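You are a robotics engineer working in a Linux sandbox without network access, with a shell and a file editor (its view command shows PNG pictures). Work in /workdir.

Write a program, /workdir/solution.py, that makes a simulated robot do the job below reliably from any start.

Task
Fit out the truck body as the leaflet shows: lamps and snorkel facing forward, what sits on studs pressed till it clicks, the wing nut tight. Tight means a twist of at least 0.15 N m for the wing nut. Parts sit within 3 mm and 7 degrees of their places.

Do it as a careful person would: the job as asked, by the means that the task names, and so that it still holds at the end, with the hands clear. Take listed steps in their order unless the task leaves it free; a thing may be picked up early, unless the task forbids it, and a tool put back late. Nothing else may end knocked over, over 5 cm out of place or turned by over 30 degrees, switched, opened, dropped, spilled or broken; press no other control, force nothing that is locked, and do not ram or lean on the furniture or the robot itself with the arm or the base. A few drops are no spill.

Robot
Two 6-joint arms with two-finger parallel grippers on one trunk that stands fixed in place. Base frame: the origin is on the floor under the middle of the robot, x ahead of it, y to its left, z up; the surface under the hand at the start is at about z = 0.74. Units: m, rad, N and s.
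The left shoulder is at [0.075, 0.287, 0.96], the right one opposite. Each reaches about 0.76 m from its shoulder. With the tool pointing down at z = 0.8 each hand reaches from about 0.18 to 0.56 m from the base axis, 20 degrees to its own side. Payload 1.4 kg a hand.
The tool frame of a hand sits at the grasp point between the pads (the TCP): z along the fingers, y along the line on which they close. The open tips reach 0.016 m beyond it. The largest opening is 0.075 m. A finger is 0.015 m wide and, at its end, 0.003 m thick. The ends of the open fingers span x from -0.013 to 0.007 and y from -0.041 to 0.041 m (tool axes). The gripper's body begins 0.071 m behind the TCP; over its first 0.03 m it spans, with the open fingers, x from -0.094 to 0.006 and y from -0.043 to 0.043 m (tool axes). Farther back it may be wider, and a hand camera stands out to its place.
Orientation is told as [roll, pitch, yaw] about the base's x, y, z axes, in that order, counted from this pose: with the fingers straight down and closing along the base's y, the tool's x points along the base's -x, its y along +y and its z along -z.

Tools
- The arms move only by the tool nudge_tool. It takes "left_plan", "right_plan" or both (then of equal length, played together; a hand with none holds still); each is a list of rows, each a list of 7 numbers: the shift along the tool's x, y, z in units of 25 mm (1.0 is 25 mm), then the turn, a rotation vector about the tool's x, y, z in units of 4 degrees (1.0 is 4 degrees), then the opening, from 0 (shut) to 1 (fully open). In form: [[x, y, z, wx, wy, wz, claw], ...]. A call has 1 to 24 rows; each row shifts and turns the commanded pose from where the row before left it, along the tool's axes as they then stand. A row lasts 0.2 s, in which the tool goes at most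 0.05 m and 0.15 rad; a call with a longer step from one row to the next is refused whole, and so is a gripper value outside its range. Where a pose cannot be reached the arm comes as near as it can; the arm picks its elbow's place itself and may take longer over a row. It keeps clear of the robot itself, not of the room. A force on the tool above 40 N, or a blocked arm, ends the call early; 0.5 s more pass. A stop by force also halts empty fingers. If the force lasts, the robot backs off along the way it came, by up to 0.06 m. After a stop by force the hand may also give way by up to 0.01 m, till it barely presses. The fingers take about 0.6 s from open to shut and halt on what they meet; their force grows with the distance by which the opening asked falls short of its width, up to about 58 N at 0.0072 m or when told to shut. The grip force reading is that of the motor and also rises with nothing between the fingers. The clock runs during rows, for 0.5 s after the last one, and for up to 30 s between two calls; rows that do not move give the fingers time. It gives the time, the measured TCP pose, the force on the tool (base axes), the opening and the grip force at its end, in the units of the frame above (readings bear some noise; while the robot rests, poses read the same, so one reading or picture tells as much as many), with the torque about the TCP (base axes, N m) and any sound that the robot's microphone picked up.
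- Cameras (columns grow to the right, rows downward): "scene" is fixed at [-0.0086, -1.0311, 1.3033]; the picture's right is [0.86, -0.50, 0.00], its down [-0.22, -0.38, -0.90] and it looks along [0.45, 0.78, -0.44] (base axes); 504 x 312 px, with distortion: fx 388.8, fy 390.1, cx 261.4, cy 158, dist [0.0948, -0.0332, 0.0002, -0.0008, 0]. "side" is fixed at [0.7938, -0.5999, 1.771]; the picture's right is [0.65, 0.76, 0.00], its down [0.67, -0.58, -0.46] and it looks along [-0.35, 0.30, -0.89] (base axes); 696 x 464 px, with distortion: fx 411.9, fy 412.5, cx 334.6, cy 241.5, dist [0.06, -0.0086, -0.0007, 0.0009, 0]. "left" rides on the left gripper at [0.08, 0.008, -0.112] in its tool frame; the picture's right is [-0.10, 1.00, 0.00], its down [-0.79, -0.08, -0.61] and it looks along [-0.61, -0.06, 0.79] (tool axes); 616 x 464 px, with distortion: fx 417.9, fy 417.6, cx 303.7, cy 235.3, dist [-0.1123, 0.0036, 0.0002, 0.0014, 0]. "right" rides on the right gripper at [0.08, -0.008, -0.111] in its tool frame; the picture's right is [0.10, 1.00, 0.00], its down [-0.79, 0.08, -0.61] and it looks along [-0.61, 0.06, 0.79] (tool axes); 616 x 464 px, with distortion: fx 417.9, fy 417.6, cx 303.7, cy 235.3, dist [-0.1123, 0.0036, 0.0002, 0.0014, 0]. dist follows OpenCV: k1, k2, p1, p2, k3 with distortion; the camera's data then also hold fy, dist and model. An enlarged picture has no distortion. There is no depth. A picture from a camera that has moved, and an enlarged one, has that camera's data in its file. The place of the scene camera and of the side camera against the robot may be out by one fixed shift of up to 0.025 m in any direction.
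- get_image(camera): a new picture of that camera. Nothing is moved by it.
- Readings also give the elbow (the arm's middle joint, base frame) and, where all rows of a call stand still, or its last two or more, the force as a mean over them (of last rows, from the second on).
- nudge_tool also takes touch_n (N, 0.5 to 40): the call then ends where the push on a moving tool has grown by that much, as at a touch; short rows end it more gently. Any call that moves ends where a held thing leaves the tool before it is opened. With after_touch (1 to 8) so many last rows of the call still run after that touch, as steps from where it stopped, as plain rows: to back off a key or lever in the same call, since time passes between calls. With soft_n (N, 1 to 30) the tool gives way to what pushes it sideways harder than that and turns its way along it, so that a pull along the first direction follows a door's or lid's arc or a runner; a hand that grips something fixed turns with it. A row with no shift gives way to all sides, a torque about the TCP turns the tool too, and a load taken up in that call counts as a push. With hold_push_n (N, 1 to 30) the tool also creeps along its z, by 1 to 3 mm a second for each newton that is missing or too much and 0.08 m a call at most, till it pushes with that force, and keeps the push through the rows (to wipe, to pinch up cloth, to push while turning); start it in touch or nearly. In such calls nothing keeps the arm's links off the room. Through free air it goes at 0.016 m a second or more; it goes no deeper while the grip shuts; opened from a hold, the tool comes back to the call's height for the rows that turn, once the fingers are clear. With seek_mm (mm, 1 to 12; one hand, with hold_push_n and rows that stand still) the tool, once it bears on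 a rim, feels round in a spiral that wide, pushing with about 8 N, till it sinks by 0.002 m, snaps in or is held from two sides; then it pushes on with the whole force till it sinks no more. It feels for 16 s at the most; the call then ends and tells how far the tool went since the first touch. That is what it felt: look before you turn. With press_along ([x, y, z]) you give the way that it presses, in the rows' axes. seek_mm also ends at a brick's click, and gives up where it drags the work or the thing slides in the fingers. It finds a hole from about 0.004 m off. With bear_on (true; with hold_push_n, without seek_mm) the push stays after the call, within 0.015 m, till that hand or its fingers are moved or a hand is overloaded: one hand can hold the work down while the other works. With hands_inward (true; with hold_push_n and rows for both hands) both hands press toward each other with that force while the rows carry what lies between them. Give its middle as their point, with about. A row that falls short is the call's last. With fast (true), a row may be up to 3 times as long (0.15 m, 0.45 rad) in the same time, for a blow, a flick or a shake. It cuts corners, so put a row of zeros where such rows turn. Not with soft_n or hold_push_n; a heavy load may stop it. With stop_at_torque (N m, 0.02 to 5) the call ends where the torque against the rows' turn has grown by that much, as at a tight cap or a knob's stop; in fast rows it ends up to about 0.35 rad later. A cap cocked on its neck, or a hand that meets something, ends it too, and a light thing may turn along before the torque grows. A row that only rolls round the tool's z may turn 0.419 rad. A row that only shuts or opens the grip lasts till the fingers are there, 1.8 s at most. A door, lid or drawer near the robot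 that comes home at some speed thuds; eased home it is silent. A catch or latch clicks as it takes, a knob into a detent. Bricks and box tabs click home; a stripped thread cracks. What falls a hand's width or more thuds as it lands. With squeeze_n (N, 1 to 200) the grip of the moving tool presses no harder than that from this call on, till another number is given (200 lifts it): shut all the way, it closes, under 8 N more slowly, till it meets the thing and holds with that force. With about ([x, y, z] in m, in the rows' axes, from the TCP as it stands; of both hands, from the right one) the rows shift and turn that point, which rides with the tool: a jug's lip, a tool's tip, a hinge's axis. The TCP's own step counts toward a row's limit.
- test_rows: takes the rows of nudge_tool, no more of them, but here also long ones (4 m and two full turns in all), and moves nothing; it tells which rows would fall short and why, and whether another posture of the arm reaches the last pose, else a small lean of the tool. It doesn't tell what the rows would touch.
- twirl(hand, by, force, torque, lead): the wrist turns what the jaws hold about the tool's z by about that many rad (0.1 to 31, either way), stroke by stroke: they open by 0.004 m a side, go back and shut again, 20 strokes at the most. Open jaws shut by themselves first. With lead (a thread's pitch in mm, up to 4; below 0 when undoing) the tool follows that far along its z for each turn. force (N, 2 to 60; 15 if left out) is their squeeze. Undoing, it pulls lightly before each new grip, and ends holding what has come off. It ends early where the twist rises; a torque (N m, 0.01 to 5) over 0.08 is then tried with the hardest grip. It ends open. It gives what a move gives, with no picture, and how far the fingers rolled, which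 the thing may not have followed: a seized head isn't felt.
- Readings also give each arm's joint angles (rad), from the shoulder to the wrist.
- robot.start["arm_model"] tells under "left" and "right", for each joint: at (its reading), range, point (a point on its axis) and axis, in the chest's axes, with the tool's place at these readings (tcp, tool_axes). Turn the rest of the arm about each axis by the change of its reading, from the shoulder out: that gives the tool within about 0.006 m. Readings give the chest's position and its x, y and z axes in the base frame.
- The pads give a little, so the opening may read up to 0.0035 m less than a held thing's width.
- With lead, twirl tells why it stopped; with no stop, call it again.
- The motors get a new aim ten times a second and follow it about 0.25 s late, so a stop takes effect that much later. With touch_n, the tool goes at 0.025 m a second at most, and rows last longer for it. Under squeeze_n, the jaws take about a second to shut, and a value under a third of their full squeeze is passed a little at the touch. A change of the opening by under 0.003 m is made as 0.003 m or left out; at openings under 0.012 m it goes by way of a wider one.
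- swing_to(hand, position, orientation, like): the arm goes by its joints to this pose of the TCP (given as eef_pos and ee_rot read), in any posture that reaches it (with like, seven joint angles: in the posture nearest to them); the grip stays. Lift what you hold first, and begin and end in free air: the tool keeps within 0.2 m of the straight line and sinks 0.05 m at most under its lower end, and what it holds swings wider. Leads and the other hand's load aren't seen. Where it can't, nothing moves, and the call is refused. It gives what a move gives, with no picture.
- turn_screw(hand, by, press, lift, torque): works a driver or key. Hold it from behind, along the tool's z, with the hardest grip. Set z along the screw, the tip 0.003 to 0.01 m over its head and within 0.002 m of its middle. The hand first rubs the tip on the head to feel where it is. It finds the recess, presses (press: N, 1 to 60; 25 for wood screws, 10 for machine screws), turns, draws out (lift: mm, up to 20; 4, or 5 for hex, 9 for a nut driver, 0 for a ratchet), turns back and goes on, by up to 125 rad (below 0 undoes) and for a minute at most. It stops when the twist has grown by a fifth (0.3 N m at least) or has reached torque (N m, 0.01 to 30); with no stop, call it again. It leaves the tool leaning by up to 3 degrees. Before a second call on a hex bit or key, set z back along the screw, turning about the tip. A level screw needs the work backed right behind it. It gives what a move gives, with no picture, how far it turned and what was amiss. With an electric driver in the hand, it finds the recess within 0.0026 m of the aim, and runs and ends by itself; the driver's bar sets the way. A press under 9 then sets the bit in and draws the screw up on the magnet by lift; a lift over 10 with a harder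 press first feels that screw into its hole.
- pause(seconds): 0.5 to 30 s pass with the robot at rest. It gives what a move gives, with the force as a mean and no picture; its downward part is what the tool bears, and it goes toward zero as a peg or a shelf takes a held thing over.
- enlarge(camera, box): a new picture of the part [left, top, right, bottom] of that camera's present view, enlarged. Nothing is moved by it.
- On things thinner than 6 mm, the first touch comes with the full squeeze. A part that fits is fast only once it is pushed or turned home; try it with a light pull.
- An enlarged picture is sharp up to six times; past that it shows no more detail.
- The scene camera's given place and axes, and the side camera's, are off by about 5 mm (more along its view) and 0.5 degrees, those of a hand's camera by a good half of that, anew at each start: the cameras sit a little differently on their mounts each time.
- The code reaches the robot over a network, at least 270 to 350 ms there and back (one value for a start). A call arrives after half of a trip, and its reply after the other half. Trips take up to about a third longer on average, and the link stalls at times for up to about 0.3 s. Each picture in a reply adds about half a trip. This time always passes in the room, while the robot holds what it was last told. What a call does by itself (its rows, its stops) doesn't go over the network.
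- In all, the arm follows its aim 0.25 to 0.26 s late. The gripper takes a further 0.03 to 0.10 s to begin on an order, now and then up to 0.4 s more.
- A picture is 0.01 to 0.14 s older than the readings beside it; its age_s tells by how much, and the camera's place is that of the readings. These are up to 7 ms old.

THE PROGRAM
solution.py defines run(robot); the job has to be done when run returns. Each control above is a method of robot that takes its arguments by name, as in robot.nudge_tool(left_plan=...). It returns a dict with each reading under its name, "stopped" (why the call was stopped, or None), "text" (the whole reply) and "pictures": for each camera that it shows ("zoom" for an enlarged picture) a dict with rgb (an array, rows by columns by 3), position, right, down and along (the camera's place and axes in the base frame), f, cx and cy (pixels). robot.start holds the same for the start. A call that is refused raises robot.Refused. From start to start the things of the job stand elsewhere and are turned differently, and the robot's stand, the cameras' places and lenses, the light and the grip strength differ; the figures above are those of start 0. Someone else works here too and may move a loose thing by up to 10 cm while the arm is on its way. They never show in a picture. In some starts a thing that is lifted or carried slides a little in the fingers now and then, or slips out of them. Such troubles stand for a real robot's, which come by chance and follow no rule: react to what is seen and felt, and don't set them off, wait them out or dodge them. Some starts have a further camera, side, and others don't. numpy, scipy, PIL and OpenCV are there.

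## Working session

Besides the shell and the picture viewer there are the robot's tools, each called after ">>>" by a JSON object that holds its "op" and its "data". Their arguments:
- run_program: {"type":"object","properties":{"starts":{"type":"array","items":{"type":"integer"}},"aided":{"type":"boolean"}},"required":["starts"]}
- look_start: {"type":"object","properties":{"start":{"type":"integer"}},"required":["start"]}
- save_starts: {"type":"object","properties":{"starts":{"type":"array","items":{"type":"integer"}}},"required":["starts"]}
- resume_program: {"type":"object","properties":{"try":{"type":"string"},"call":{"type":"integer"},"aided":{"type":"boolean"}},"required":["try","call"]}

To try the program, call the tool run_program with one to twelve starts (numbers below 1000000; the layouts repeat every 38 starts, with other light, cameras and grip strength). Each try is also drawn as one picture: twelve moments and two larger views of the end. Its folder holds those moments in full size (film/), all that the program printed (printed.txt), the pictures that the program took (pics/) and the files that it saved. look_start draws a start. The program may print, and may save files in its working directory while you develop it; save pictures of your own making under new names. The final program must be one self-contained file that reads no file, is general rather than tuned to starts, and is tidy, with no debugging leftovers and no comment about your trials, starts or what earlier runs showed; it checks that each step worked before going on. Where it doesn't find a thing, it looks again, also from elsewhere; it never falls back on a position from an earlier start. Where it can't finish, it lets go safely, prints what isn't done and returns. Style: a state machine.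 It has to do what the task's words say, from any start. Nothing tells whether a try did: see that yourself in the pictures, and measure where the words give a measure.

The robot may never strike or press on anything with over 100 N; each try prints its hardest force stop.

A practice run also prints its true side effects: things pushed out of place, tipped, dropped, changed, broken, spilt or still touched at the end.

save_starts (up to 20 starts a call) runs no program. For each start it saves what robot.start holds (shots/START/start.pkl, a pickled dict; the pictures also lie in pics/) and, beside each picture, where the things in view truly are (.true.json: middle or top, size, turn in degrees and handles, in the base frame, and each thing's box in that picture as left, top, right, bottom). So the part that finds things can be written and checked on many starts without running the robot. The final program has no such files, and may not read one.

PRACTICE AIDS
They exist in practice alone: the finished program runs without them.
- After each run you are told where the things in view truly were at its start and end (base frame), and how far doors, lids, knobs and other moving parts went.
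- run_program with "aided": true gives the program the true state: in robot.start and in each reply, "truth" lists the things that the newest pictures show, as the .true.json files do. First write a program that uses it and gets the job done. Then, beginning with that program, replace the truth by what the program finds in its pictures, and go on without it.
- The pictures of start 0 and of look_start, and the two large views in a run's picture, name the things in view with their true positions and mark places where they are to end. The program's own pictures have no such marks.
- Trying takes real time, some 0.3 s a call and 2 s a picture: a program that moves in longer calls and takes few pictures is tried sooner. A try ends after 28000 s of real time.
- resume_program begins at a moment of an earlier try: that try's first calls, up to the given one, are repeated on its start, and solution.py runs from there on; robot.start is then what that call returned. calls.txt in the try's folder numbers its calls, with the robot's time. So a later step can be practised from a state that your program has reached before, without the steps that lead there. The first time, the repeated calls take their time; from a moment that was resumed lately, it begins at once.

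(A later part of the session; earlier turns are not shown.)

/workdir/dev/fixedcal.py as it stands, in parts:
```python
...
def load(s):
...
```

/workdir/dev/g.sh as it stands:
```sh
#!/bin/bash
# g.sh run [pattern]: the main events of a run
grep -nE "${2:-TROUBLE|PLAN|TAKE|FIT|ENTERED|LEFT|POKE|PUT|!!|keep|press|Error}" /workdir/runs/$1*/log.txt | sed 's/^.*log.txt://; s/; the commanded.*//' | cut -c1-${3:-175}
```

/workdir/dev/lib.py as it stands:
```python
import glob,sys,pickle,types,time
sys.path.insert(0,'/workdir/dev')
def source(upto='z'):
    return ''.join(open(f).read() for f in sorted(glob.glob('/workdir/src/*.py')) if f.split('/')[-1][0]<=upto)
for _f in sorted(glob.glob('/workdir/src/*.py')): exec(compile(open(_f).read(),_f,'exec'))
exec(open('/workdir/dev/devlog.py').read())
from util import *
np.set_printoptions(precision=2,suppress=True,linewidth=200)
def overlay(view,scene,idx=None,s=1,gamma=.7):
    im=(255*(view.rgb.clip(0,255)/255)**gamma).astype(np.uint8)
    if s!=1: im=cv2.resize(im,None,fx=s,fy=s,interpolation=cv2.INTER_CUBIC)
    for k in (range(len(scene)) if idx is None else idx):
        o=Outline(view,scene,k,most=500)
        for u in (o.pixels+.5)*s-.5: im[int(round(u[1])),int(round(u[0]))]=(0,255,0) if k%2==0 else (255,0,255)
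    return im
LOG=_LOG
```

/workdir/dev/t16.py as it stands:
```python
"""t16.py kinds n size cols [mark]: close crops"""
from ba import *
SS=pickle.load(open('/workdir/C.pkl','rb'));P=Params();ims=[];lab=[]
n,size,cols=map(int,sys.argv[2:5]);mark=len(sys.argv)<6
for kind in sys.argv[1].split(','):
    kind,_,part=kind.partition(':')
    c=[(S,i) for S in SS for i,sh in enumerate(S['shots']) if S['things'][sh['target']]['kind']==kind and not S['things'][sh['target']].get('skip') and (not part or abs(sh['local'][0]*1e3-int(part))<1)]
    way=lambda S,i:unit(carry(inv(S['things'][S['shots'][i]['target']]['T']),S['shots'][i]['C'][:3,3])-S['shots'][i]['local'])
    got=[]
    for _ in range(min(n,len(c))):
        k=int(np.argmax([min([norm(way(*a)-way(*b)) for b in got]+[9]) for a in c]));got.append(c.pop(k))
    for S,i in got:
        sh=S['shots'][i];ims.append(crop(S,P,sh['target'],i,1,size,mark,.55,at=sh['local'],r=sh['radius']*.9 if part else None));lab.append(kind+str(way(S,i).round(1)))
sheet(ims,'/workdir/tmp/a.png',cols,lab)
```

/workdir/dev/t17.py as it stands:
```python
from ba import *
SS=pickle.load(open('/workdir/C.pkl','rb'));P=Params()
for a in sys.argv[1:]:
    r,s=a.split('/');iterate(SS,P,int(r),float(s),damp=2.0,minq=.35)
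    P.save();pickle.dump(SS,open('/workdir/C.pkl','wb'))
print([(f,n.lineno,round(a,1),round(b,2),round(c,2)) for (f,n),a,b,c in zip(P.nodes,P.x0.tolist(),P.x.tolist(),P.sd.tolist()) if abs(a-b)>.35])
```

```bash
cd /workdir; for s in 2 19 36; do echo "== $s"; dev/g.sh 043_start$s "TROUBLE|ENTERED|LEFT|PUT|Error|stopped|blocked" 150; done
```

```text
== 2
361: 319.9 ENTERED rack 0
366: 325.2 LEFT rack True False [0.32 -0.45 2.09 0.02 -0.06 -0.02] TRUE [-5.4, -9.0, -0.3] c [0.411, -0.037, 0.907] yaw -89.0 tilt 0 z [0.891, 0.923]
389: 345.1 LEFT rack True True [0.27 0.28 1.06 0.06 -0.34 0.07] TRUE [-6.1, -9.2, -0.3] c [0.411, -0.037, 0.906] yaw -89.0 tilt 0 z [0.89, 0.922]
441: 401.6 ENTERED lamp 0
445: 407.0 LEFT lamp True True [0.23 -0.38 0.11 -0.75 -0.84 0.49] TRUE [-6.0, -9.1, 0.1] c [0.469, -0.095, 0.916] yaw -89.0 tilt 0 z [0.901, 0.93]
505: 480.5 ENTERED lamp 0
509: 485.8 LEFT lamp True True [0.06 -0.47 0.24 -1.02 -0.17 0.07] TRUE [-6.0, -9.1, 0.6] c [0.431, -0.096, 0.916] yaw -88.0 tilt 0 z [0.901, 0.93]
538: 524.2 PUT lamp [0.51 -0.52 0.75] lean 13.84
607: 601.0 ENTERED lamp 0
611: 606.2 LEFT lamp True True [0.21 0.01 -0.63 -0.29 -1.25 -0.30] TRUE [-6.4, -9.6, 1.3] c [0.393, -0.097, 0.916] yaw -89.0 tilt 0 z [0.901, 0.93]
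614: 606.2 TROUBLE choose no way to move the lamp was found
617: 606.2 TROUBLE choose no way to move the lamp was found
620: 606.2 TROUBLE choose no way to move the lamp was found
652: 640.1 TROUBLE fit no free way for the left arm
653: 640.1 PUT board [0.36 0.35 0.74] lean 30.25
654: 640.1 TROUBLE recover no free way for the left arm
655: 640.1 PUT board [0.36 0.36 0.74] lean 30.25
656: 640.1 TROUBLE recover no free way for the left arm
657: 640.1 PUT board [0.35 0.39 0.74] lean 30.25
658: 640.1 TROUBLE recover no free way for the left arm
659: 640.1 PUT board [0.37 0.35 0.74] lean 30.25
660: 640.1 TROUBLE recover no free way for the left arm
661: 640.1 PUT board [0.30 0.39 0.74] lean 30.25
662: 640.1 TROUBLE recover no free way for the left arm
663: 640.1 PUT board [0.34 0.35 0.74] lean 30.25
664: 640.1 TROUBLE recover no free way for the left arm
665: 640.1 PUT board [0.33 0.38 0.74] lean 30.25
666: 640.1 TROUBLE recover no free way for the left arm
== 19
332: 278.8 ENTERED rack 0
337: 284.1 LEFT rack True False [0.42 -0.78 3.04 -0.02 -0.66 0.19] TRUE [-6.9, -4.5, -1.2] c [0.415, -0.038, 0.907] yaw -91.0 tilt 0 z [0.891, 0.923]
357: 304.0 LEFT rack True True [0.32 0.31 0.85 -0.02 -0.22 -0.07] TRUE [-8.0, -3.4, -0.0] c [0.415, -0.037, 0.906] yaw -91.0 tilt 0 z [0.89, 0.922]
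411: 367.7 ENTERED lamp 0
415: 373.2 LEFT lamp True True [-1.59 -0.22 -0.67 -0.85 -2.56 0.32] TRUE [-7.0, -5.7, 1.8] c [0.471, -0.098, 0.916] yaw -91.0 tilt 0 z [0.901, 0.93]
440: 406.2 PUT lamp [0.52 -0.44 0.75] lean 8.09
518: 503.2 ENTERED lamp 0
522: 508.5 LEFT lamp True True [0.08 -0.21 1.52 -1.41 -0.77 -0.06] TRUE [-7.3, -3.9, -0.5] c [0.433, -0.097, 0.916] yaw -92.0 tilt 0 z [0.901, 0.93]
526: 524.6 TROUBLE fetch no free way for the right arm
530: 532.1 TROUBLE fetch no free way for the right arm
534: 542.5 TROUBLE fetch no free way for the right arm
538: 552.8 TROUBLE fetch no free way for the right arm
== 36
588: 626.8 ENTERED rack 0
589: 630.0 TROUBLE fit the right arm cannot reach that far
590: 631.2 TROUBLE recover the right arm cannot reach that far
591: 632.6 TROUBLE recover the right arm cannot reach that far
592: 633.9 TROUBLE recover the right arm cannot reach that far
593: 635.2 TROUBLE recover the right arm cannot reach that far
594: 636.5 TROUBLE recover the right arm cannot reach that far
595: 637.7 TROUBLE recover the right arm cannot reach that far
596: 639.0 TROUBLE recover the right arm cannot reach that far
```

```bash
cd /workdir
cat dev/t7.py; cat layouts.py; sed -n 612,615p runs/043_start2/log.txt | cut -c1-150; grep -n "scan\|keep\|TAKE\|FIT\|PLAN" runs/043_start36/log.txt | cut -c1-170 | tail -22; export OMP_NUM_THREADS=1; python - <<'E'
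import pickle,glob
last=None
for f in sorted(glob.glob('runs/043_start19/v*.pk')):
    d=pickle.load(open(f,'rb'));t=d['truth'];t=t['things'] if isinstance(t,dict) else t or []
    c=[e['centre'] for e in t if e['name']=='snorkel']
    if c and c!=last: print(f,c);last=c
E
```

```text
from lib import *
import os;os.chdir('/workdir/tmp');LOG['file']=sys.stdout
def world_of(d):
    W=load_case(sorted(glob.glob('/workdir/'+d+'/c*.z'))[-1])[0]
    P=pickle.load(open('/workdir/'+d+'/world.pkl','rb'))
    for n,p in P[len(W.things):]: Thing(W,n,p,spread_of(1,1))
    return W
if __name__=='__main__':
  for n,k in KINDS.items():
    if k.pinches: t0=time.time();print(n,len(k.grasps),round(time.time()-t0,1),end='; ')
  print()
  W=thaw(open('/workdir/runs/018_start14/k0064_survey.z','rb').read())[0];P=Planner(W);done=[]
  for st in JOB:
    for hop in range(4):
        t0=time.time()
        try: m=P.route([t for t in W.named(st.name) if t not in done],seats_of(st),W.named(st.base)[0])
        except Trouble as e: print(e);break
        W.relabel(m.thing,m.twin);a=lean(m.thing.pose@m.grasp.tool);m.thing.parent,m.thing.local=m.base,m.place
        print('       ',m.arm.hand,m.grasp.pinch.point,m.grasp.pinch.axis,f'lean {a/DEG:.0f}/{lean(m.thing.pose@m.grasp.tool)/DEG:.0f}',m.thing.middle,f'{time.time()-t0:.1f}s')
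        if m.base: done.append(m.thing);break
import json,glob,numpy as np,pickle,cv2
def truth(i):
    th={}
    for f in sorted(glob.glob(f'/workdir/shots/{i}/pics/*.true.json')):
        for t in json.load(open(f))['things']:
            k=(t['name'],tuple(t['centre']))
            if k not in th: th[k]=t
    return list(th.values())
if __name__=='__main__':
    S=200;W,H=270,180
    M=np.full((H*7,W*6,3),255,np.uint8)
    col={'truck body':(100,180,210),'fuel can':(0,0,200),'water can':(200,0,0),'model extinguisher':(200,0,200),'spare tyre':(0,0,0),'roof rack':(60,60,60),'spot lamp':(0,190,190),'recovery board':(0,120,255),'cargo case':(0,130,0),'snorkel':(0,0,0),'winch':(0,0,255),'bull bar':(150,150,150)}
    for i in range(38):
        ox,oy=i%6*W,i//6*H
        P=lambda p:(int(ox+W/2-p[1]*S),int(oy+H-5-p[0]*S))
        cv2.rectangle(M,(ox,oy),(ox+W,oy+H),(0,0,0),1)
        cv2.putText(M,str(i),(ox+3,oy+15),0,0.5,(0,0,0),1)
        for y in(.3,-.3): cv2.circle(M,P((.06,y)),4,(0,0,0),-1)
        for t in truth(i):
            c=np.array(t['centre'][:2]);a=np.radians(t['yaw']);s=t['size']
            sx,sy=(s[0],s[1]) if t['tilt']<45 else (s[2],s[1])
            u=np.array([np.cos(a),np.sin(a)]);v=np.array([-u[1],u[0]])
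            pts=np.array([P(c+u*sx/2*p+v*sy/2*q) for p,q in((1,1),(1,-1),(-1,-1),(-1,1))])
            cv2.polylines(M,[pts],True,col[t['name']],1,cv2.LINE_AA)
            if t['name'] in('truck body','roof rack'): cv2.line(M,P(c),P(c+u*sx/2),col[t['name']],1)
    cv2.imwrite('tmp/a.png',M)
    import collections
    d=collections.defaultdict(list)
    for i in range(38):
        for t in truth(i): d[t['name']].append(t['centre']+[t['yaw'],t['tilt']]+t['size'])
    for k,v in d.items():
        v=np.array(v);print(k,len(v),v.min(0),v.max(0),sorted(set(v[:,4])))
 606.2 == keep 257 4 
 606.2 PLAN lamp direct inf best inf further 0.00 take inf final 0.18 1
 606.2 TROUBLE choose no way to move the lamp was found
 606.2 == keep 257 4 
237: 240.6 scan right [-1.07 0.30 1.47 1.42 1.58 -0.78] 8.79 91.82 ['lamp', 'bull bar', 'water can', 'nut']
257: 255.4 scan right [-0.10 0.05 1.40 1.28 1.58 0.02] 9.21 84.35 ['lamp', 'bull bar', 'water can', 'nut']
269: 278.7 scan left [-0.54 0.68 1.04 1.00 1.53 1.06] 9.17 76.52 ['lamp', 'bull bar', 'water can', 'nut']
285: 297.2 scan right [0.96 0.50 0.99 1.20 1.61 -0.88] 5.23 68.73 ['bull bar', 'water can', 'nut']
307: 325.6 scan left [-0.03 -0.14 1.88 0.96 1.53 0.26] 3.29 64.28 ['bull bar', 'water can']
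324: 345.9 scan left [-0.91 0.33 1.12 1.22 1.55 0.21] 3.04 61.49 ['bull bar', 'water can']
341: 374.1 scan right [-0.66 -0.21 1.88 1.01 1.54 0.41] 3.59 58.91 ['bull bar', 'water can']
351: 385.9 scan left [-0.56 -0.08 1.73 1.20 1.55 0.25] 2.69 55.86 ['bull bar', 'water can']
378: 396.9 scan left [0.68 -0.46 2.18 1.30 1.54 0.46] 2.08 53.57 ['bull bar', 'water can']
399: 422.9 scan right [-0.49 0.05 1.51 1.38 1.58 0.15] 1.92 51.80 ['bull bar', 'water can']
413: 442.8 scan right [-0.71 -0.14 2.03 1.41 1.56 -1.06] 1.73 50.17 ['bull bar', 'water can']
434: 459.1 scan left [-0.20 0.27 1.36 1.17 1.56 0.01] 1.71 48.69 ['bull bar', 'water can']
442: 473.4 scan left [0.24 0.51 0.99 1.22 1.52 0.69] 0.88 47.24 ['bull bar', 'water can']
451: 480.6 scan left [-0.46 0.55 0.98 1.17 1.52 1.09] 1.20 46.49 ['bull bar', 'water can']
462: 490.1 scan right [-0.31 -0.48 1.82 1.44 1.69 -0.99] 0.90 45.47 ['bull bar', 'water can']
482: 497.4 scan right [-1.06 -0.32 1.86 1.44 1.62 -0.63] 0.89 44.71 ['bull bar', 'water can']
496: 514.9 scan left [-1.03 0.10 1.77 1.12 1.59 -1.04] 1.18 43.96 ['bull bar', 'water can']
510: 530.7 scan right [1.00 0.15 1.44 1.42 1.58 -0.37] 0.61 42.95 ['bull bar', 'water can']
534: 558.7 == keep 164 0 
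535: 558.7 PLAN rack direct 1.70 best 1.70 further 0.00 take 0.00 final 0.15 1
536: 558.7 TAKE rack right (0, 76.8, 29.3) [0 1 0] lean 7.29 q [-0.21 1.18 0.86 1.23 1.66 -0.59]
562: 603.8 FIT rack right lean 9.34 q [0.33 0.88 0.85 1.42 1.42 1.95]
runs/043_start19/v001_0_scene.pk [[0.254, -0.429, 0.748]]
runs/043_start19/v071_339_right.pk [[0.256, -0.425, 0.748]]
```

```bash
cd /workdir; wc src/*; ls; ls dev; ls runs | tail -8
```

```text
   187    876   7013 src/a_geometry.py
   213   1647  11401 src/b_shapes.py
   378   2726  22151 src/c_vision.py
   169   1219   8730 src/d_arm.py
   154   1216   8661 src/e_parts.py
   343   2005  17192 src/f_world.py
   232   1442  12120 src/g_motion.py
   278   1925  16824 src/h_survey.py
   156   1141   9880 src/i_plan.py
   265   1789  14902 src/j_hands.py
   116    444   5001 src/k_job.py
  2491  16430 133875 total
C.pkl
F.pkl
R.pkl
S0.pkl
build.py
dev
dyn0.pkl
dyn7.pkl
fixed1.pkl
fixed13.pkl
fixed21.pkl
grip.pkl
layouts.py
mont.py
pics
runs
shots
solution.py
src
start0
survey0.pkl
tmp
ba.py
chk.py
data.py
devlog.py
e10.py
e11.py
e12.py
e13.py
e14.py
e20.py
e21.py
e5.py
e6.py
e7.py
e8.py
e9.py
ed.py
errfit.py
exp1.py
exp2.py
exp3.py
exp4.py
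fixedcal.py
g.sh
h_close.py
h_self.py
h_self2.py
init0.py
k0.py
lay.py
lib.py
mk_fingers.py
reach.py
run_ba.py
sh.py
show.py
survey.py
survey2.py
survey3.py
survey4.py
t1.py
t10.py
t11.py
t12.py
t13.py
t14.py
t15.py
t16.py
t17.py
t18.py
t19.py
t2.py
t3.py
t4.py
t5.py
t6.py
t7.py
t8.py
t9.py
tri.py
util.py
040_start19
041_start19
042_start14
042_start19
042_start2
043_start19
043_start2
043_start36
```

```bash
cd /workdir; cat src/d_arm.py src/e_parts.py
```

```text
# ---------------------------------------------------------------- the arms (all functions take stacks of postures or poses)

HANDS = ('left', 'right')
SHOULDERS = {'left': np.array([0.06, 0.3, 0.96]), 'right': np.array([0.06, -0.3, 0.96])}
OFFSET, UPPER_ARM, FOREARM, BEND, WRIST = 0.02, 0.264, 0.25224, 0.2402, 0.074
TOOL = np.array([0.0442, 0, 0.166])
DOWN = np.diag([-1.0, 1, -1])
LOWEST = np.array([-1.9, -1.536, 0.5, -1.536, 0.035, -2.059])
HIGHEST = np.array([1.9, 2.059, 3.054, 1.536, 3.107, 2.059])
STIFFNESS = np.array([80.0, 80, 80, 10, 10, 10])
OPEN = 0.075


def turns(axis, angles):
    matrices = np.zeros(np.shape(angles) + (3, 3))
    a, b = (axis + 1) % 3, (axis + 2) % 3
    matrices[..., axis, axis] = 1
    matrices[..., a, a] = matrices[..., b, b] = np.cos(angles)
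    matrices[..., b, a], matrices[..., a, b] = np.sin(angles), -np.sin(angles)
    return matrices


def poses(rotations, positions):
    matrices = np.zeros(np.broadcast_shapes(np.shape(rotations)[:-2], np.shape(positions)[:-1]) + (4, 4))
    matrices[..., :3, :3], matrices[..., :3, 3], matrices[..., 3, 3] = rotations, positions, 1
    return matrices


def chain(hand, q):
    """A point on each joint's axis, the axes, and the tool's pose."""
    base = turns(2, q[..., 0])
    links = [base @ turns(1, angle) for angle in (q[..., 1], q[..., 1] + q[..., 2] - BEND, q[..., 1:4].sum(-1))]
    points = [SHOULDERS[hand] + OFFSET * base[..., 0]]
    for link, length in zip(links, (UPPER_ARM, FOREARM, WRIST)):
        points.append(points[-1] + length * link[..., 2])
    tool = links[2] @ turns(0, q[..., 4] - np.pi / 2) @ turns(2, q[..., 5])
    points = [points[0] - OFFSET * base[..., 0]] + points + points[-1:]
    axes = [base[..., 2], base[..., 1], base[..., 1], base[..., 1], links[2][..., 0], tool[..., 2]]
    return np.stack(points, -2), np.stack(axes, -2), poses(tool, points[-1] + tool @ TOOL)


def forward(hand, q):
    return chain(hand, np.asarray(q, float))[2]


def jacobian(hand, q):
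    """The tool's step in its own axes for a turn of each joint."""
    points, axes, tool = chain(hand, q)
    return np.hstack([np.cross(axes, tool[:3, 3] - points) @ tool[:3, :3], axes @ tool[:3, :3]]).T


def backward(hand, tool):
    """The posture for a tool pose, and how far its joints are from their limits (below 0: out of reach)."""
    wrist = tool[..., :3, 3] - tool[..., :3, :3] @ TOOL - SHOULDERS[hand]
    swivel = np.arctan2(wrist[..., 1], wrist[..., 0])
    local = turns(2, -swivel) @ tool[..., :3, :3]
    sway = np.arccos(local[..., 1, 2].clip(-1, 1))
    pitch = (np.arctan2(local[..., 0, 2], local[..., 2, 2]) + 1) % (2 * np.pi) - 1
    roll = np.arctan2(local[..., 1, 0], local[..., 1, 1])
    out = np.hypot(wrist[..., 0], wrist[..., 1]) - OFFSET - WRIST * np.sin(pitch)
    up = wrist[..., 2] - WRIST * np.cos(pitch)
    cosine = (out ** 2 + up ** 2 - UPPER_ARM ** 2 - FOREARM ** 2) / (2 * UPPER_ARM * FOREARM)
    elbow = np.arccos(cosine.clip(-1, 1))
    lean = np.arctan2(out, up) - np.arctan2(FOREARM * np.sin(elbow), UPPER_ARM + FOREARM * np.cos(elbow))
    q = np.stack([swivel, lean, elbow + BEND, pitch - lean - elbow - BEND, sway, roll], -1)
    return q, slack(q)


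def slack(q):
    return np.minimum(q - LOWEST, HIGHEST - q).min(-1)


def read_pose(reply, hand):
    return pose(Rotation.from_euler('xyz', reply[hand + '_ee_rot']).as_matrix() @ DOWN, reply[hand + '_eef_pos'])


def read_posture(reply, hand):
    """The joints' coarse readings (the left arm counts three the other way round), refined by the pose that is read."""
    q = np.delete(reply[hand + '_joint angles'], 2)
    q = q if hand == 'right' else q * (-1, 1, 1, 1, -1, -1) + (0, 0, 0, 0, np.pi, 0)
    weights = np.repeat((7, 1), 3)
    slopes, miss = weights[:, None] * jacobian(hand, q), weights * step_of(inv(forward(hand, q)) @ read_pose(reply, hand))
    return q + np.linalg.solve(slopes.T @ slopes + np.eye(6), slopes.T @ miss)


# ---------------------------------------------------------------- keeping clear

def finger_balls():
    """Points all over the finger on the tool's +y side."""
    ribs = np.array([(16, -6.2, 2.9, 2.4), (-8, -25, 6.6, 5.2), (-32, -41, 16, 9), (-52, -64, 24, 14), (-62, -94, 26, 16)]).T
    heights = np.array([16, 12, 8, 3, -2, -8, -16, -24, -32, -42, -52, -62, -74])
    backs, thick, thin = (np.interp(-heights, -ribs[0], row) for row in ribs[1:])
    return MM * np.array([(5.8 + share * (back - 5.8), outer * (a + share * (b - a)), z, 0)
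                          for z, back, a, b in zip(heights, backs, thick, thin) for share in (0, 0.5, 1) for outer in (0, 1)])


FINGER_BALLS = finger_balls()
PALM_BALLS = MM * np.array([(x, y, -82, 13) for x in (-83, -64, -44, -24, -5) for y in (-36, -12, 12, 36)] +
                           [(-44, 0, z, 32) for z in (-110, -135, -165)] + [(-85, y, -108, 22) for y in (-14, 14)] +
                           [(87, 0, -121, 24), (58, 0, -131, 14), (34, 0, -128, 14), (10, 0, -120, 16)])


def hand_balls(opening):
    fingers = FINGER_BALLS + (0, opening / 2, 0, 0)
    return np.vstack([fingers, fingers * (1, -1, 1, 1), PALM_BALLS])


def link_balls(hand, q):
    """Balls along the arm from the middle of the upper arm to the wrist."""
    points, axes, _ = chain(hand, q)
    spots = [points[..., k, :] + share * (points[..., k + 1, :] - points[..., k, :])
             for k, shares in ((1, (0.6, 0.8, 1)), (2, (0.2, 0.4, 0.6, 0.8, 1)), (3, (0.5, 1))) for share in shares]
    spots = np.stack(spots + [points[..., 4, :] - 0.035 * axes[..., 4, :]], -2)
    return np.concatenate([spots, np.full(spots.shape[:-1] + (1,), 0.042)], -1)


def placed(tools, balls):
    """Sets of balls that ride on poses."""
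    spots = balls[..., :3] @ np.swapaxes(tools[..., :3, :3], -1, -2) + tools[..., None, :3, 3]
    return np.concatenate([spots, np.broadcast_to(balls[..., 3:], spots.shape[:-1] + (1,))], -1)


class Solid(Shape):
    """A shape with a table of distances from its surface, and with points that stand for that surface."""

    def __init__(self, pieces):
        super().__init__(pieces)
        self.step = step = np.clip(self.radius / 100, 0.7 * MM, 2 * MM if len(pieces) > 9 else 6 * MM)
        self.origin = self.corners.min(0) - 5 * step
        size = np.ceil((self.corners.max(0) - self.origin) / step).astype(int) + 6
        near = np.full(size, np.inf, np.float32)
        for hull in self.hulls:
            low, high = (((end - self.origin) / step).astype(int) for end in (hull.corners.min(0), hull.corners.max(0)))
            cell = tuple(slice(a - 3, b + 5) for a, b in zip(low, high))
            x, y, z = (self.origin[k] + step * index.astype(np.float32) for k, index in enumerate(np.ogrid[cell]))
            near[cell] = np.minimum(near[cell], functools.reduce(np.maximum, (a * x + b * y + d + c * z for a, b, c, d in hull.planes)))
        far = step * ndimage.distance_transform_edt(near > step / 2)
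        self.field = np.where(far > 2 * step, far, np.minimum(near, far + step / 2)).astype(np.float32)
        cloud = np.vstack([self.corners, self.origin + step * np.argwhere(np.abs(near) < step / 2)[::7]])
        cloud = cloud[self.distance(cloud) > -step]
        chosen, spread = [], norm(cloud - self.middle, axis=1)
        for _ in range(int(np.clip(self.radius / MM * 1.5, 50, 300))):
            chosen.append(cloud[spread.argmax()])
            spread = np.minimum(spread, norm(cloud - chosen[-1], axis=1))
        self.balls = np.c_[chosen, np.zeros(len(chosen))]

    def distance(self, points):
        index = (points - self.origin) / self.step
        inside = index.clip(0, np.array(self.field.shape) - 1)
        beyond = self.step * norm(index - inside, axis=1)
        value = ndimage.map_coordinates(self.field, inside.T, order=1)
        return np.where(beyond > 0, np.hypot(value, beyond), value)


def clearance(balls, obstacles, floor=TABLE_Z, enough=0.04):
    """For each set of balls, its least distance from the table and from a list of (solid, pose)."""
    least = np.minimum(balls[..., 2] - balls[..., 3] - floor, enough)
    spots, radii, least = balls[..., :3].reshape(-1, 3), balls[..., 3].ravel(), least.ravel()
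    for solid, place in obstacles:
        corners = carry(place, solid.corners)
        reach = enough + radii.max(initial=0)
        low, high = corners.min(0) - reach, corners.max(0) + reach
        near = np.flatnonzero((spots[:, 2] < high[2]) & (spots[:, 1] > low[1]) & (spots[:, 1] < high[1]))
        near = near[(spots[near, 0] > low[0]) & (spots[near, 0] < high[0])]
        if len(near):
            least[near] = np.minimum(least[near], solid.distance(carry(inv(place), spots[near])) - radii[near])
    return least.reshape(balls.shape[:-1]).min(-1)


# ---------------------------------------------------------------- the parts: how each can be held, and where it belongs

@dataclasses.dataclass(eq=False)
class Pinch:
    """Where the fingers can close on a thing (mm, in its own axes)."""
    point: tuple
    axis: np.ndarray
    width: float
    depths: tuple   # how far the fingertips may reach past the point
    cost: float = 0.0


@dataclasses.dataclass(eq=False)
class Grasp:
    pinch: Pinch
    tool: np.ndarray
    cost: float = 0.0

    @property
    def width(self):
        return self.pinch.width * MM

    def sweep(self, wider):
        """Balls for the space that the hand needs to get there with its fingers so much wider than the thing."""
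        balls = hand_balls(min(self.width + wider, OPEN))
        tips = balls[(balls[:, 2] > 0.01) | (balls[:, 3] > 0.02)]
        return placed(self.tool, np.vstack([balls] + [tips - (0, 0, back, 0) for back in (0.006, 0.012, 0.02, 0.03, 0.04)]))


class Grasps(list):
    """Grasps with their poses, the spaces they need and their costs as arrays."""

    def __init__(self, grasps):
        super().__init__(grasps)
        self.tools, self.costs = np.array([grasp.tool for grasp in self]), np.array([grasp.cost for grasp in self])
        self.sweeps = np.array([grasp.sweep(6 * MM) for grasp in self], np.float32)


def spins(count):
    return poses(turns(2, np.arange(count) * 2 * np.pi / count), np.zeros(3))


UPRIGHT = np.eye(3)


@dataclasses.dataclass(eq=False)
class Kind:
    """What is known of a kind of thing beforehand. Lengths are in mm, in the thing's own axes."""
    pieces: object
    pinches: tuple = ()
    folds: int = 1            # it is the same again after this part of a turn about its z
    pegs: tuple = ((0, 0),)   # where studs, or the walls of a holder, first meet it
    entry: float = 6          # how high over its seat they do so
    crown: tuple = None       # where a fingertip can press it home, if it clicks
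    rests: tuple = (UPRIGHT,)  # how it usually lies on the table
    wobble: float = 0.3       # and by how many degrees it may lean from that

    def solid(self):
        return Solid(self.pieces())

    def twins(self):
        return spins(self.folds)

    def lies(self):
        """Every way in which it can come to rest, also after a fall."""
        found, corners = list(self.rests), self.solid.corners - self.solid.balls[:, :3].mean(0)
        ups = -ConvexHull(corners).equations[:, :3]
        tipped = turns(2, np.arange(8) * np.pi / 4) @ rot_x(10 * DEG) @ Z
        for up in ups[(ups @ corners.T).min(1).argsort()[::-1]]:
            lie = rot_of(unit(np.cross(up, Z) + 1e-9 * X) * np.arccos(np.clip(up[2], -1, 1)))
            steady = (tipped @ lie @ corners.T).min(1).max() < (corners @ up).min() + 0.1 * MM
            if steady and (self.twins[:, :3, :3] @ up @ np.array(found)[:, 2].T).max() < np.cos(25 * DEG):
                found.append(lie)
        return found

    def grasps(self):
        """Every way to hold the thing that keeps the hand off the rest of it."""
        found = []
        for pinch in self.pinches:
            start = unit(np.cross(pinch.axis, X if abs(pinch.axis[0]) < 0.01 else Z if abs(pinch.axis[2]) < 0.01 else Y))
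            for angle, side, depth in itertools.product(np.arange(-180, 180, 7.5) * DEG, SIDES, pinch.depths):
                along, across = rot_of(pinch.axis * angle) @ start, side * pinch.axis
                tool = pose(np.c_[np.cross(across, along), across, along], MM * (pinch.point + along * (depth - 16)))
                found.append(Grasp(pinch, tool, pinch.cost + 1 - depth / max(pinch.depths)))
        free = clearance(np.array([grasp.sweep(5 * MM) for grasp in found]), [(self.solid, np.eye(4))], -1) > 0.3 * MM
        return Grasps(grasp for grasp, good in zip(found, free) if good)

    def pokes(self):
        """Ways to set the shut fingertips on its crown."""
        shut = Pinch(self.crown, Y, -6, ())
        leans = [rot_z(way) @ rot_y(tilt) @ rot_z(-way) for tilt in np.arange(0, 41, 10) * DEG for way in np.arange(8 if tilt else 1) * np.pi / 4]
        tools = (poses(np.array(leans), MM * np.array(self.crown))[:, None] @ spins(8) @ pose(DOWN, (0, 0, 0.016))).reshape(-1, 4, 4)
        return Grasps(Grasp(shut, shift(Z * (self.crown[2] * MM + MM - placed(tool, FINGER_BALLS)[:, 2].min())) @ tool) for tool in tools)


def can_kind(paint):
    pinches = Pinch((0, 0, 31), Y, 33.5, (8, 5)), Pinch((0, 0, 33), X, 15.4, (8, 5)), Pinch((0, 0, 20), Y, 33.5, (5, 2), 0.7)
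    return Kind(lambda: can(paint), pinches, 2, ((0, 17), (0, -17)), 14)


def round_pinches(point, axis, about, angles, width, depths, cost=0.0):
    """Pinches on something round, whose axes are turned about it by some degrees."""
    return [Pinch(point, rot_of(about * angle * DEG) @ axis, width, depths, cost + abs(angle) / 60) for angle in angles]


KINDS = {
    'leaflet': Kind(leaflet), 'stand': Kind(stand),
    'truck': Kind(truck, [Pinch((x, side * 92.4, 80), Y, 5, (8, 5), (-x - 100) / 100) for x in (-103, -130) for side in SIDES] +
                  [Pinch((-229.4, y, 80), X, 5, (8, 5), 1.5) for y in (-60, 0, 60)]),
    'pallet': Kind(pallet, [Pinch((side * 16, 0, 9), X, 7, (3.5, 2)) for side in SIDES], 2),
    'rack': Kind(rack, [pinch for x in (-25, 0, 22) for side in SIDES for pinch in
                        round_pinches((x, side * 76.8, 29.3), Y, X, (0, 25, -25, 45, -45), 5.6, (12, 7), abs(x) / 40)],
                 pegs=((31.6, 48), (31.6, -48), (-52.7, 58), (-52.7, -58)), crown=(-10, 0, 11)),
    'lamp': Kind(lamp, round_pinches((2.5, 0, 18.6), Y, X, (0, 15, -15, 30, -30), 20, (7, 5, 3)) +
                 [Pinch((0, 0, 18.6), X, 14, (7, 4), 0.2), Pinch((2, 0, 14.3), Z, 28.6, (6, 3), 1)],
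                 crown=(3, 0, 28.6), rests=(rot_y(-90 * DEG), UPRIGHT)),
    'board': Kind(board, [Pinch((0, 0, 5), Y, 28, (3.5, 2, 0.5))], 2, ((29, 0), (-29, 0)), crown=(0, 0, 7.6)),
    'case': Kind(case, [Pinch((0, 0, 21), Y, 35, (10, 6)), Pinch((0, 0, 21), X, 57, (10, 6))], 2, ((16, 0), (-16, 0)), crown=(0, 0, 28)),
    'snorkel': Kind(snorkel, [Pinch((0, 0, z), rot_z(a * DEG) @ X, 11.4, (7, 4, 2), cost) for z, cost in ((22, 0), (42, 0.2)) for a in (0, 45, 90, 135)] +
                    [Pinch((0, 0, 63), Y, 10.4, (10, 6), 0.2)], crown=(2, 0, 70.2), rests=(rot_x(93 * DEG), rot_x(-93 * DEG), UPRIGHT), wobble=1),
    'winch': Kind(winch, [Pinch((0, 0, 18), Y, 46, (9, 5, 3)), Pinch((0, 0, 17), X, 18, (7, 5), 0.3), Pinch((0, 0, 13), Z, 26, (7, 4), 0.7)],
                  2, ((0, 14), (0, -14)), crown=(0, 0, 26), rests=(rot_y(93 * DEG), UPRIGHT), wobble=1),
    'bull bar': Kind(bull_bar, round_pinches((0, 0, 72.1), X, Y, (0, 20, -20), 8, (10, 6)) + [Pinch((0, 0, 40.5), Z, 5, (5, 3), 0.5)] +
                     [Pinch((0, side * 62, z), Y, 8, (6, 4, 2), 1) for side in SIDES for z in (19, 27, 52)],
                     2, ((0, 62), (0, -62)), crown=(0, 0, 76.1), rests=(rot_y(96 * DEG), UPRIGHT)),
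    'water can': can_kind('blue'), 'fuel can': can_kind('red'),
    'cooler': Kind(cooler, [Pinch((0, 0, 28), Y, 50.5, (10, 6)), Pinch((0, 0, 28), X, 35, (10, 6))], 2, ((0, 14), (0, -14)), crown=(0, 0, 36.3)),
    'extinguisher': Kind(extinguisher, [Pinch((0, 0, 28), Y, 13.6, (8, 5, 2))], 12, entry=14),
    'tyre': Kind(tyre, [Pinch((0, 0, 28), Y, 16, (6, 4), 0.3), Pinch((0, 35, 26), Y, 23, (7, 4))], 12, entry=42),
    'nut': Kind(wing_nut, [Pinch((0, 0, 13), Y, 32, (6, 4, 2))], 2, entry=8, rests=(rot_y(95 * DEG), UPRIGHT), wobble=8),
}

Step = collections.namedtuple('Step', 'name base at')  # a kind, what it goes on, and where (mm)

JOB = [Step('rack', 'truck', (-7.9, 0, 148.1)),
       *[Step('lamp', 'rack', (59.4, y, 11.3)) for y in (57, 19, -19, -57)],
       *[Step('board', 'rack', (-10.5, y, 11.3)) for y in (47, -47)],
       Step('case', 'rack', (-10.4, 0, 11.3)), Step('snorkel', 'truck', (96.4, -79.9, 85.8)),
       Step('winch', 'truck', (226.9, 0, 34.5)), Step('bull bar', 'truck', (226.9, 0, 34.5)),
       Step('water can', 'truck', (-186.3, -52, 62.3)), Step('fuel can', 'truck', (-208.3, -52, 62.3)),
       Step('cooler', 'truck', (-112.7, -50, 62.3)), Step('extinguisher', 'truck', (-157.4, -51.9, 62.3)),
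       Step('tyre', 'truck', (-156.6, 38.1, 62.3)), Step('nut', 'truck', (-156.6, 38.1, 95.3))]


def seats_of(step):
    """The poses on its base at which a step's part is in its place."""
    return shift(np.multiply(step.at, MM)) @ (spins(12) if step.name == 'nut' else KINDS[step.name].twins)
```

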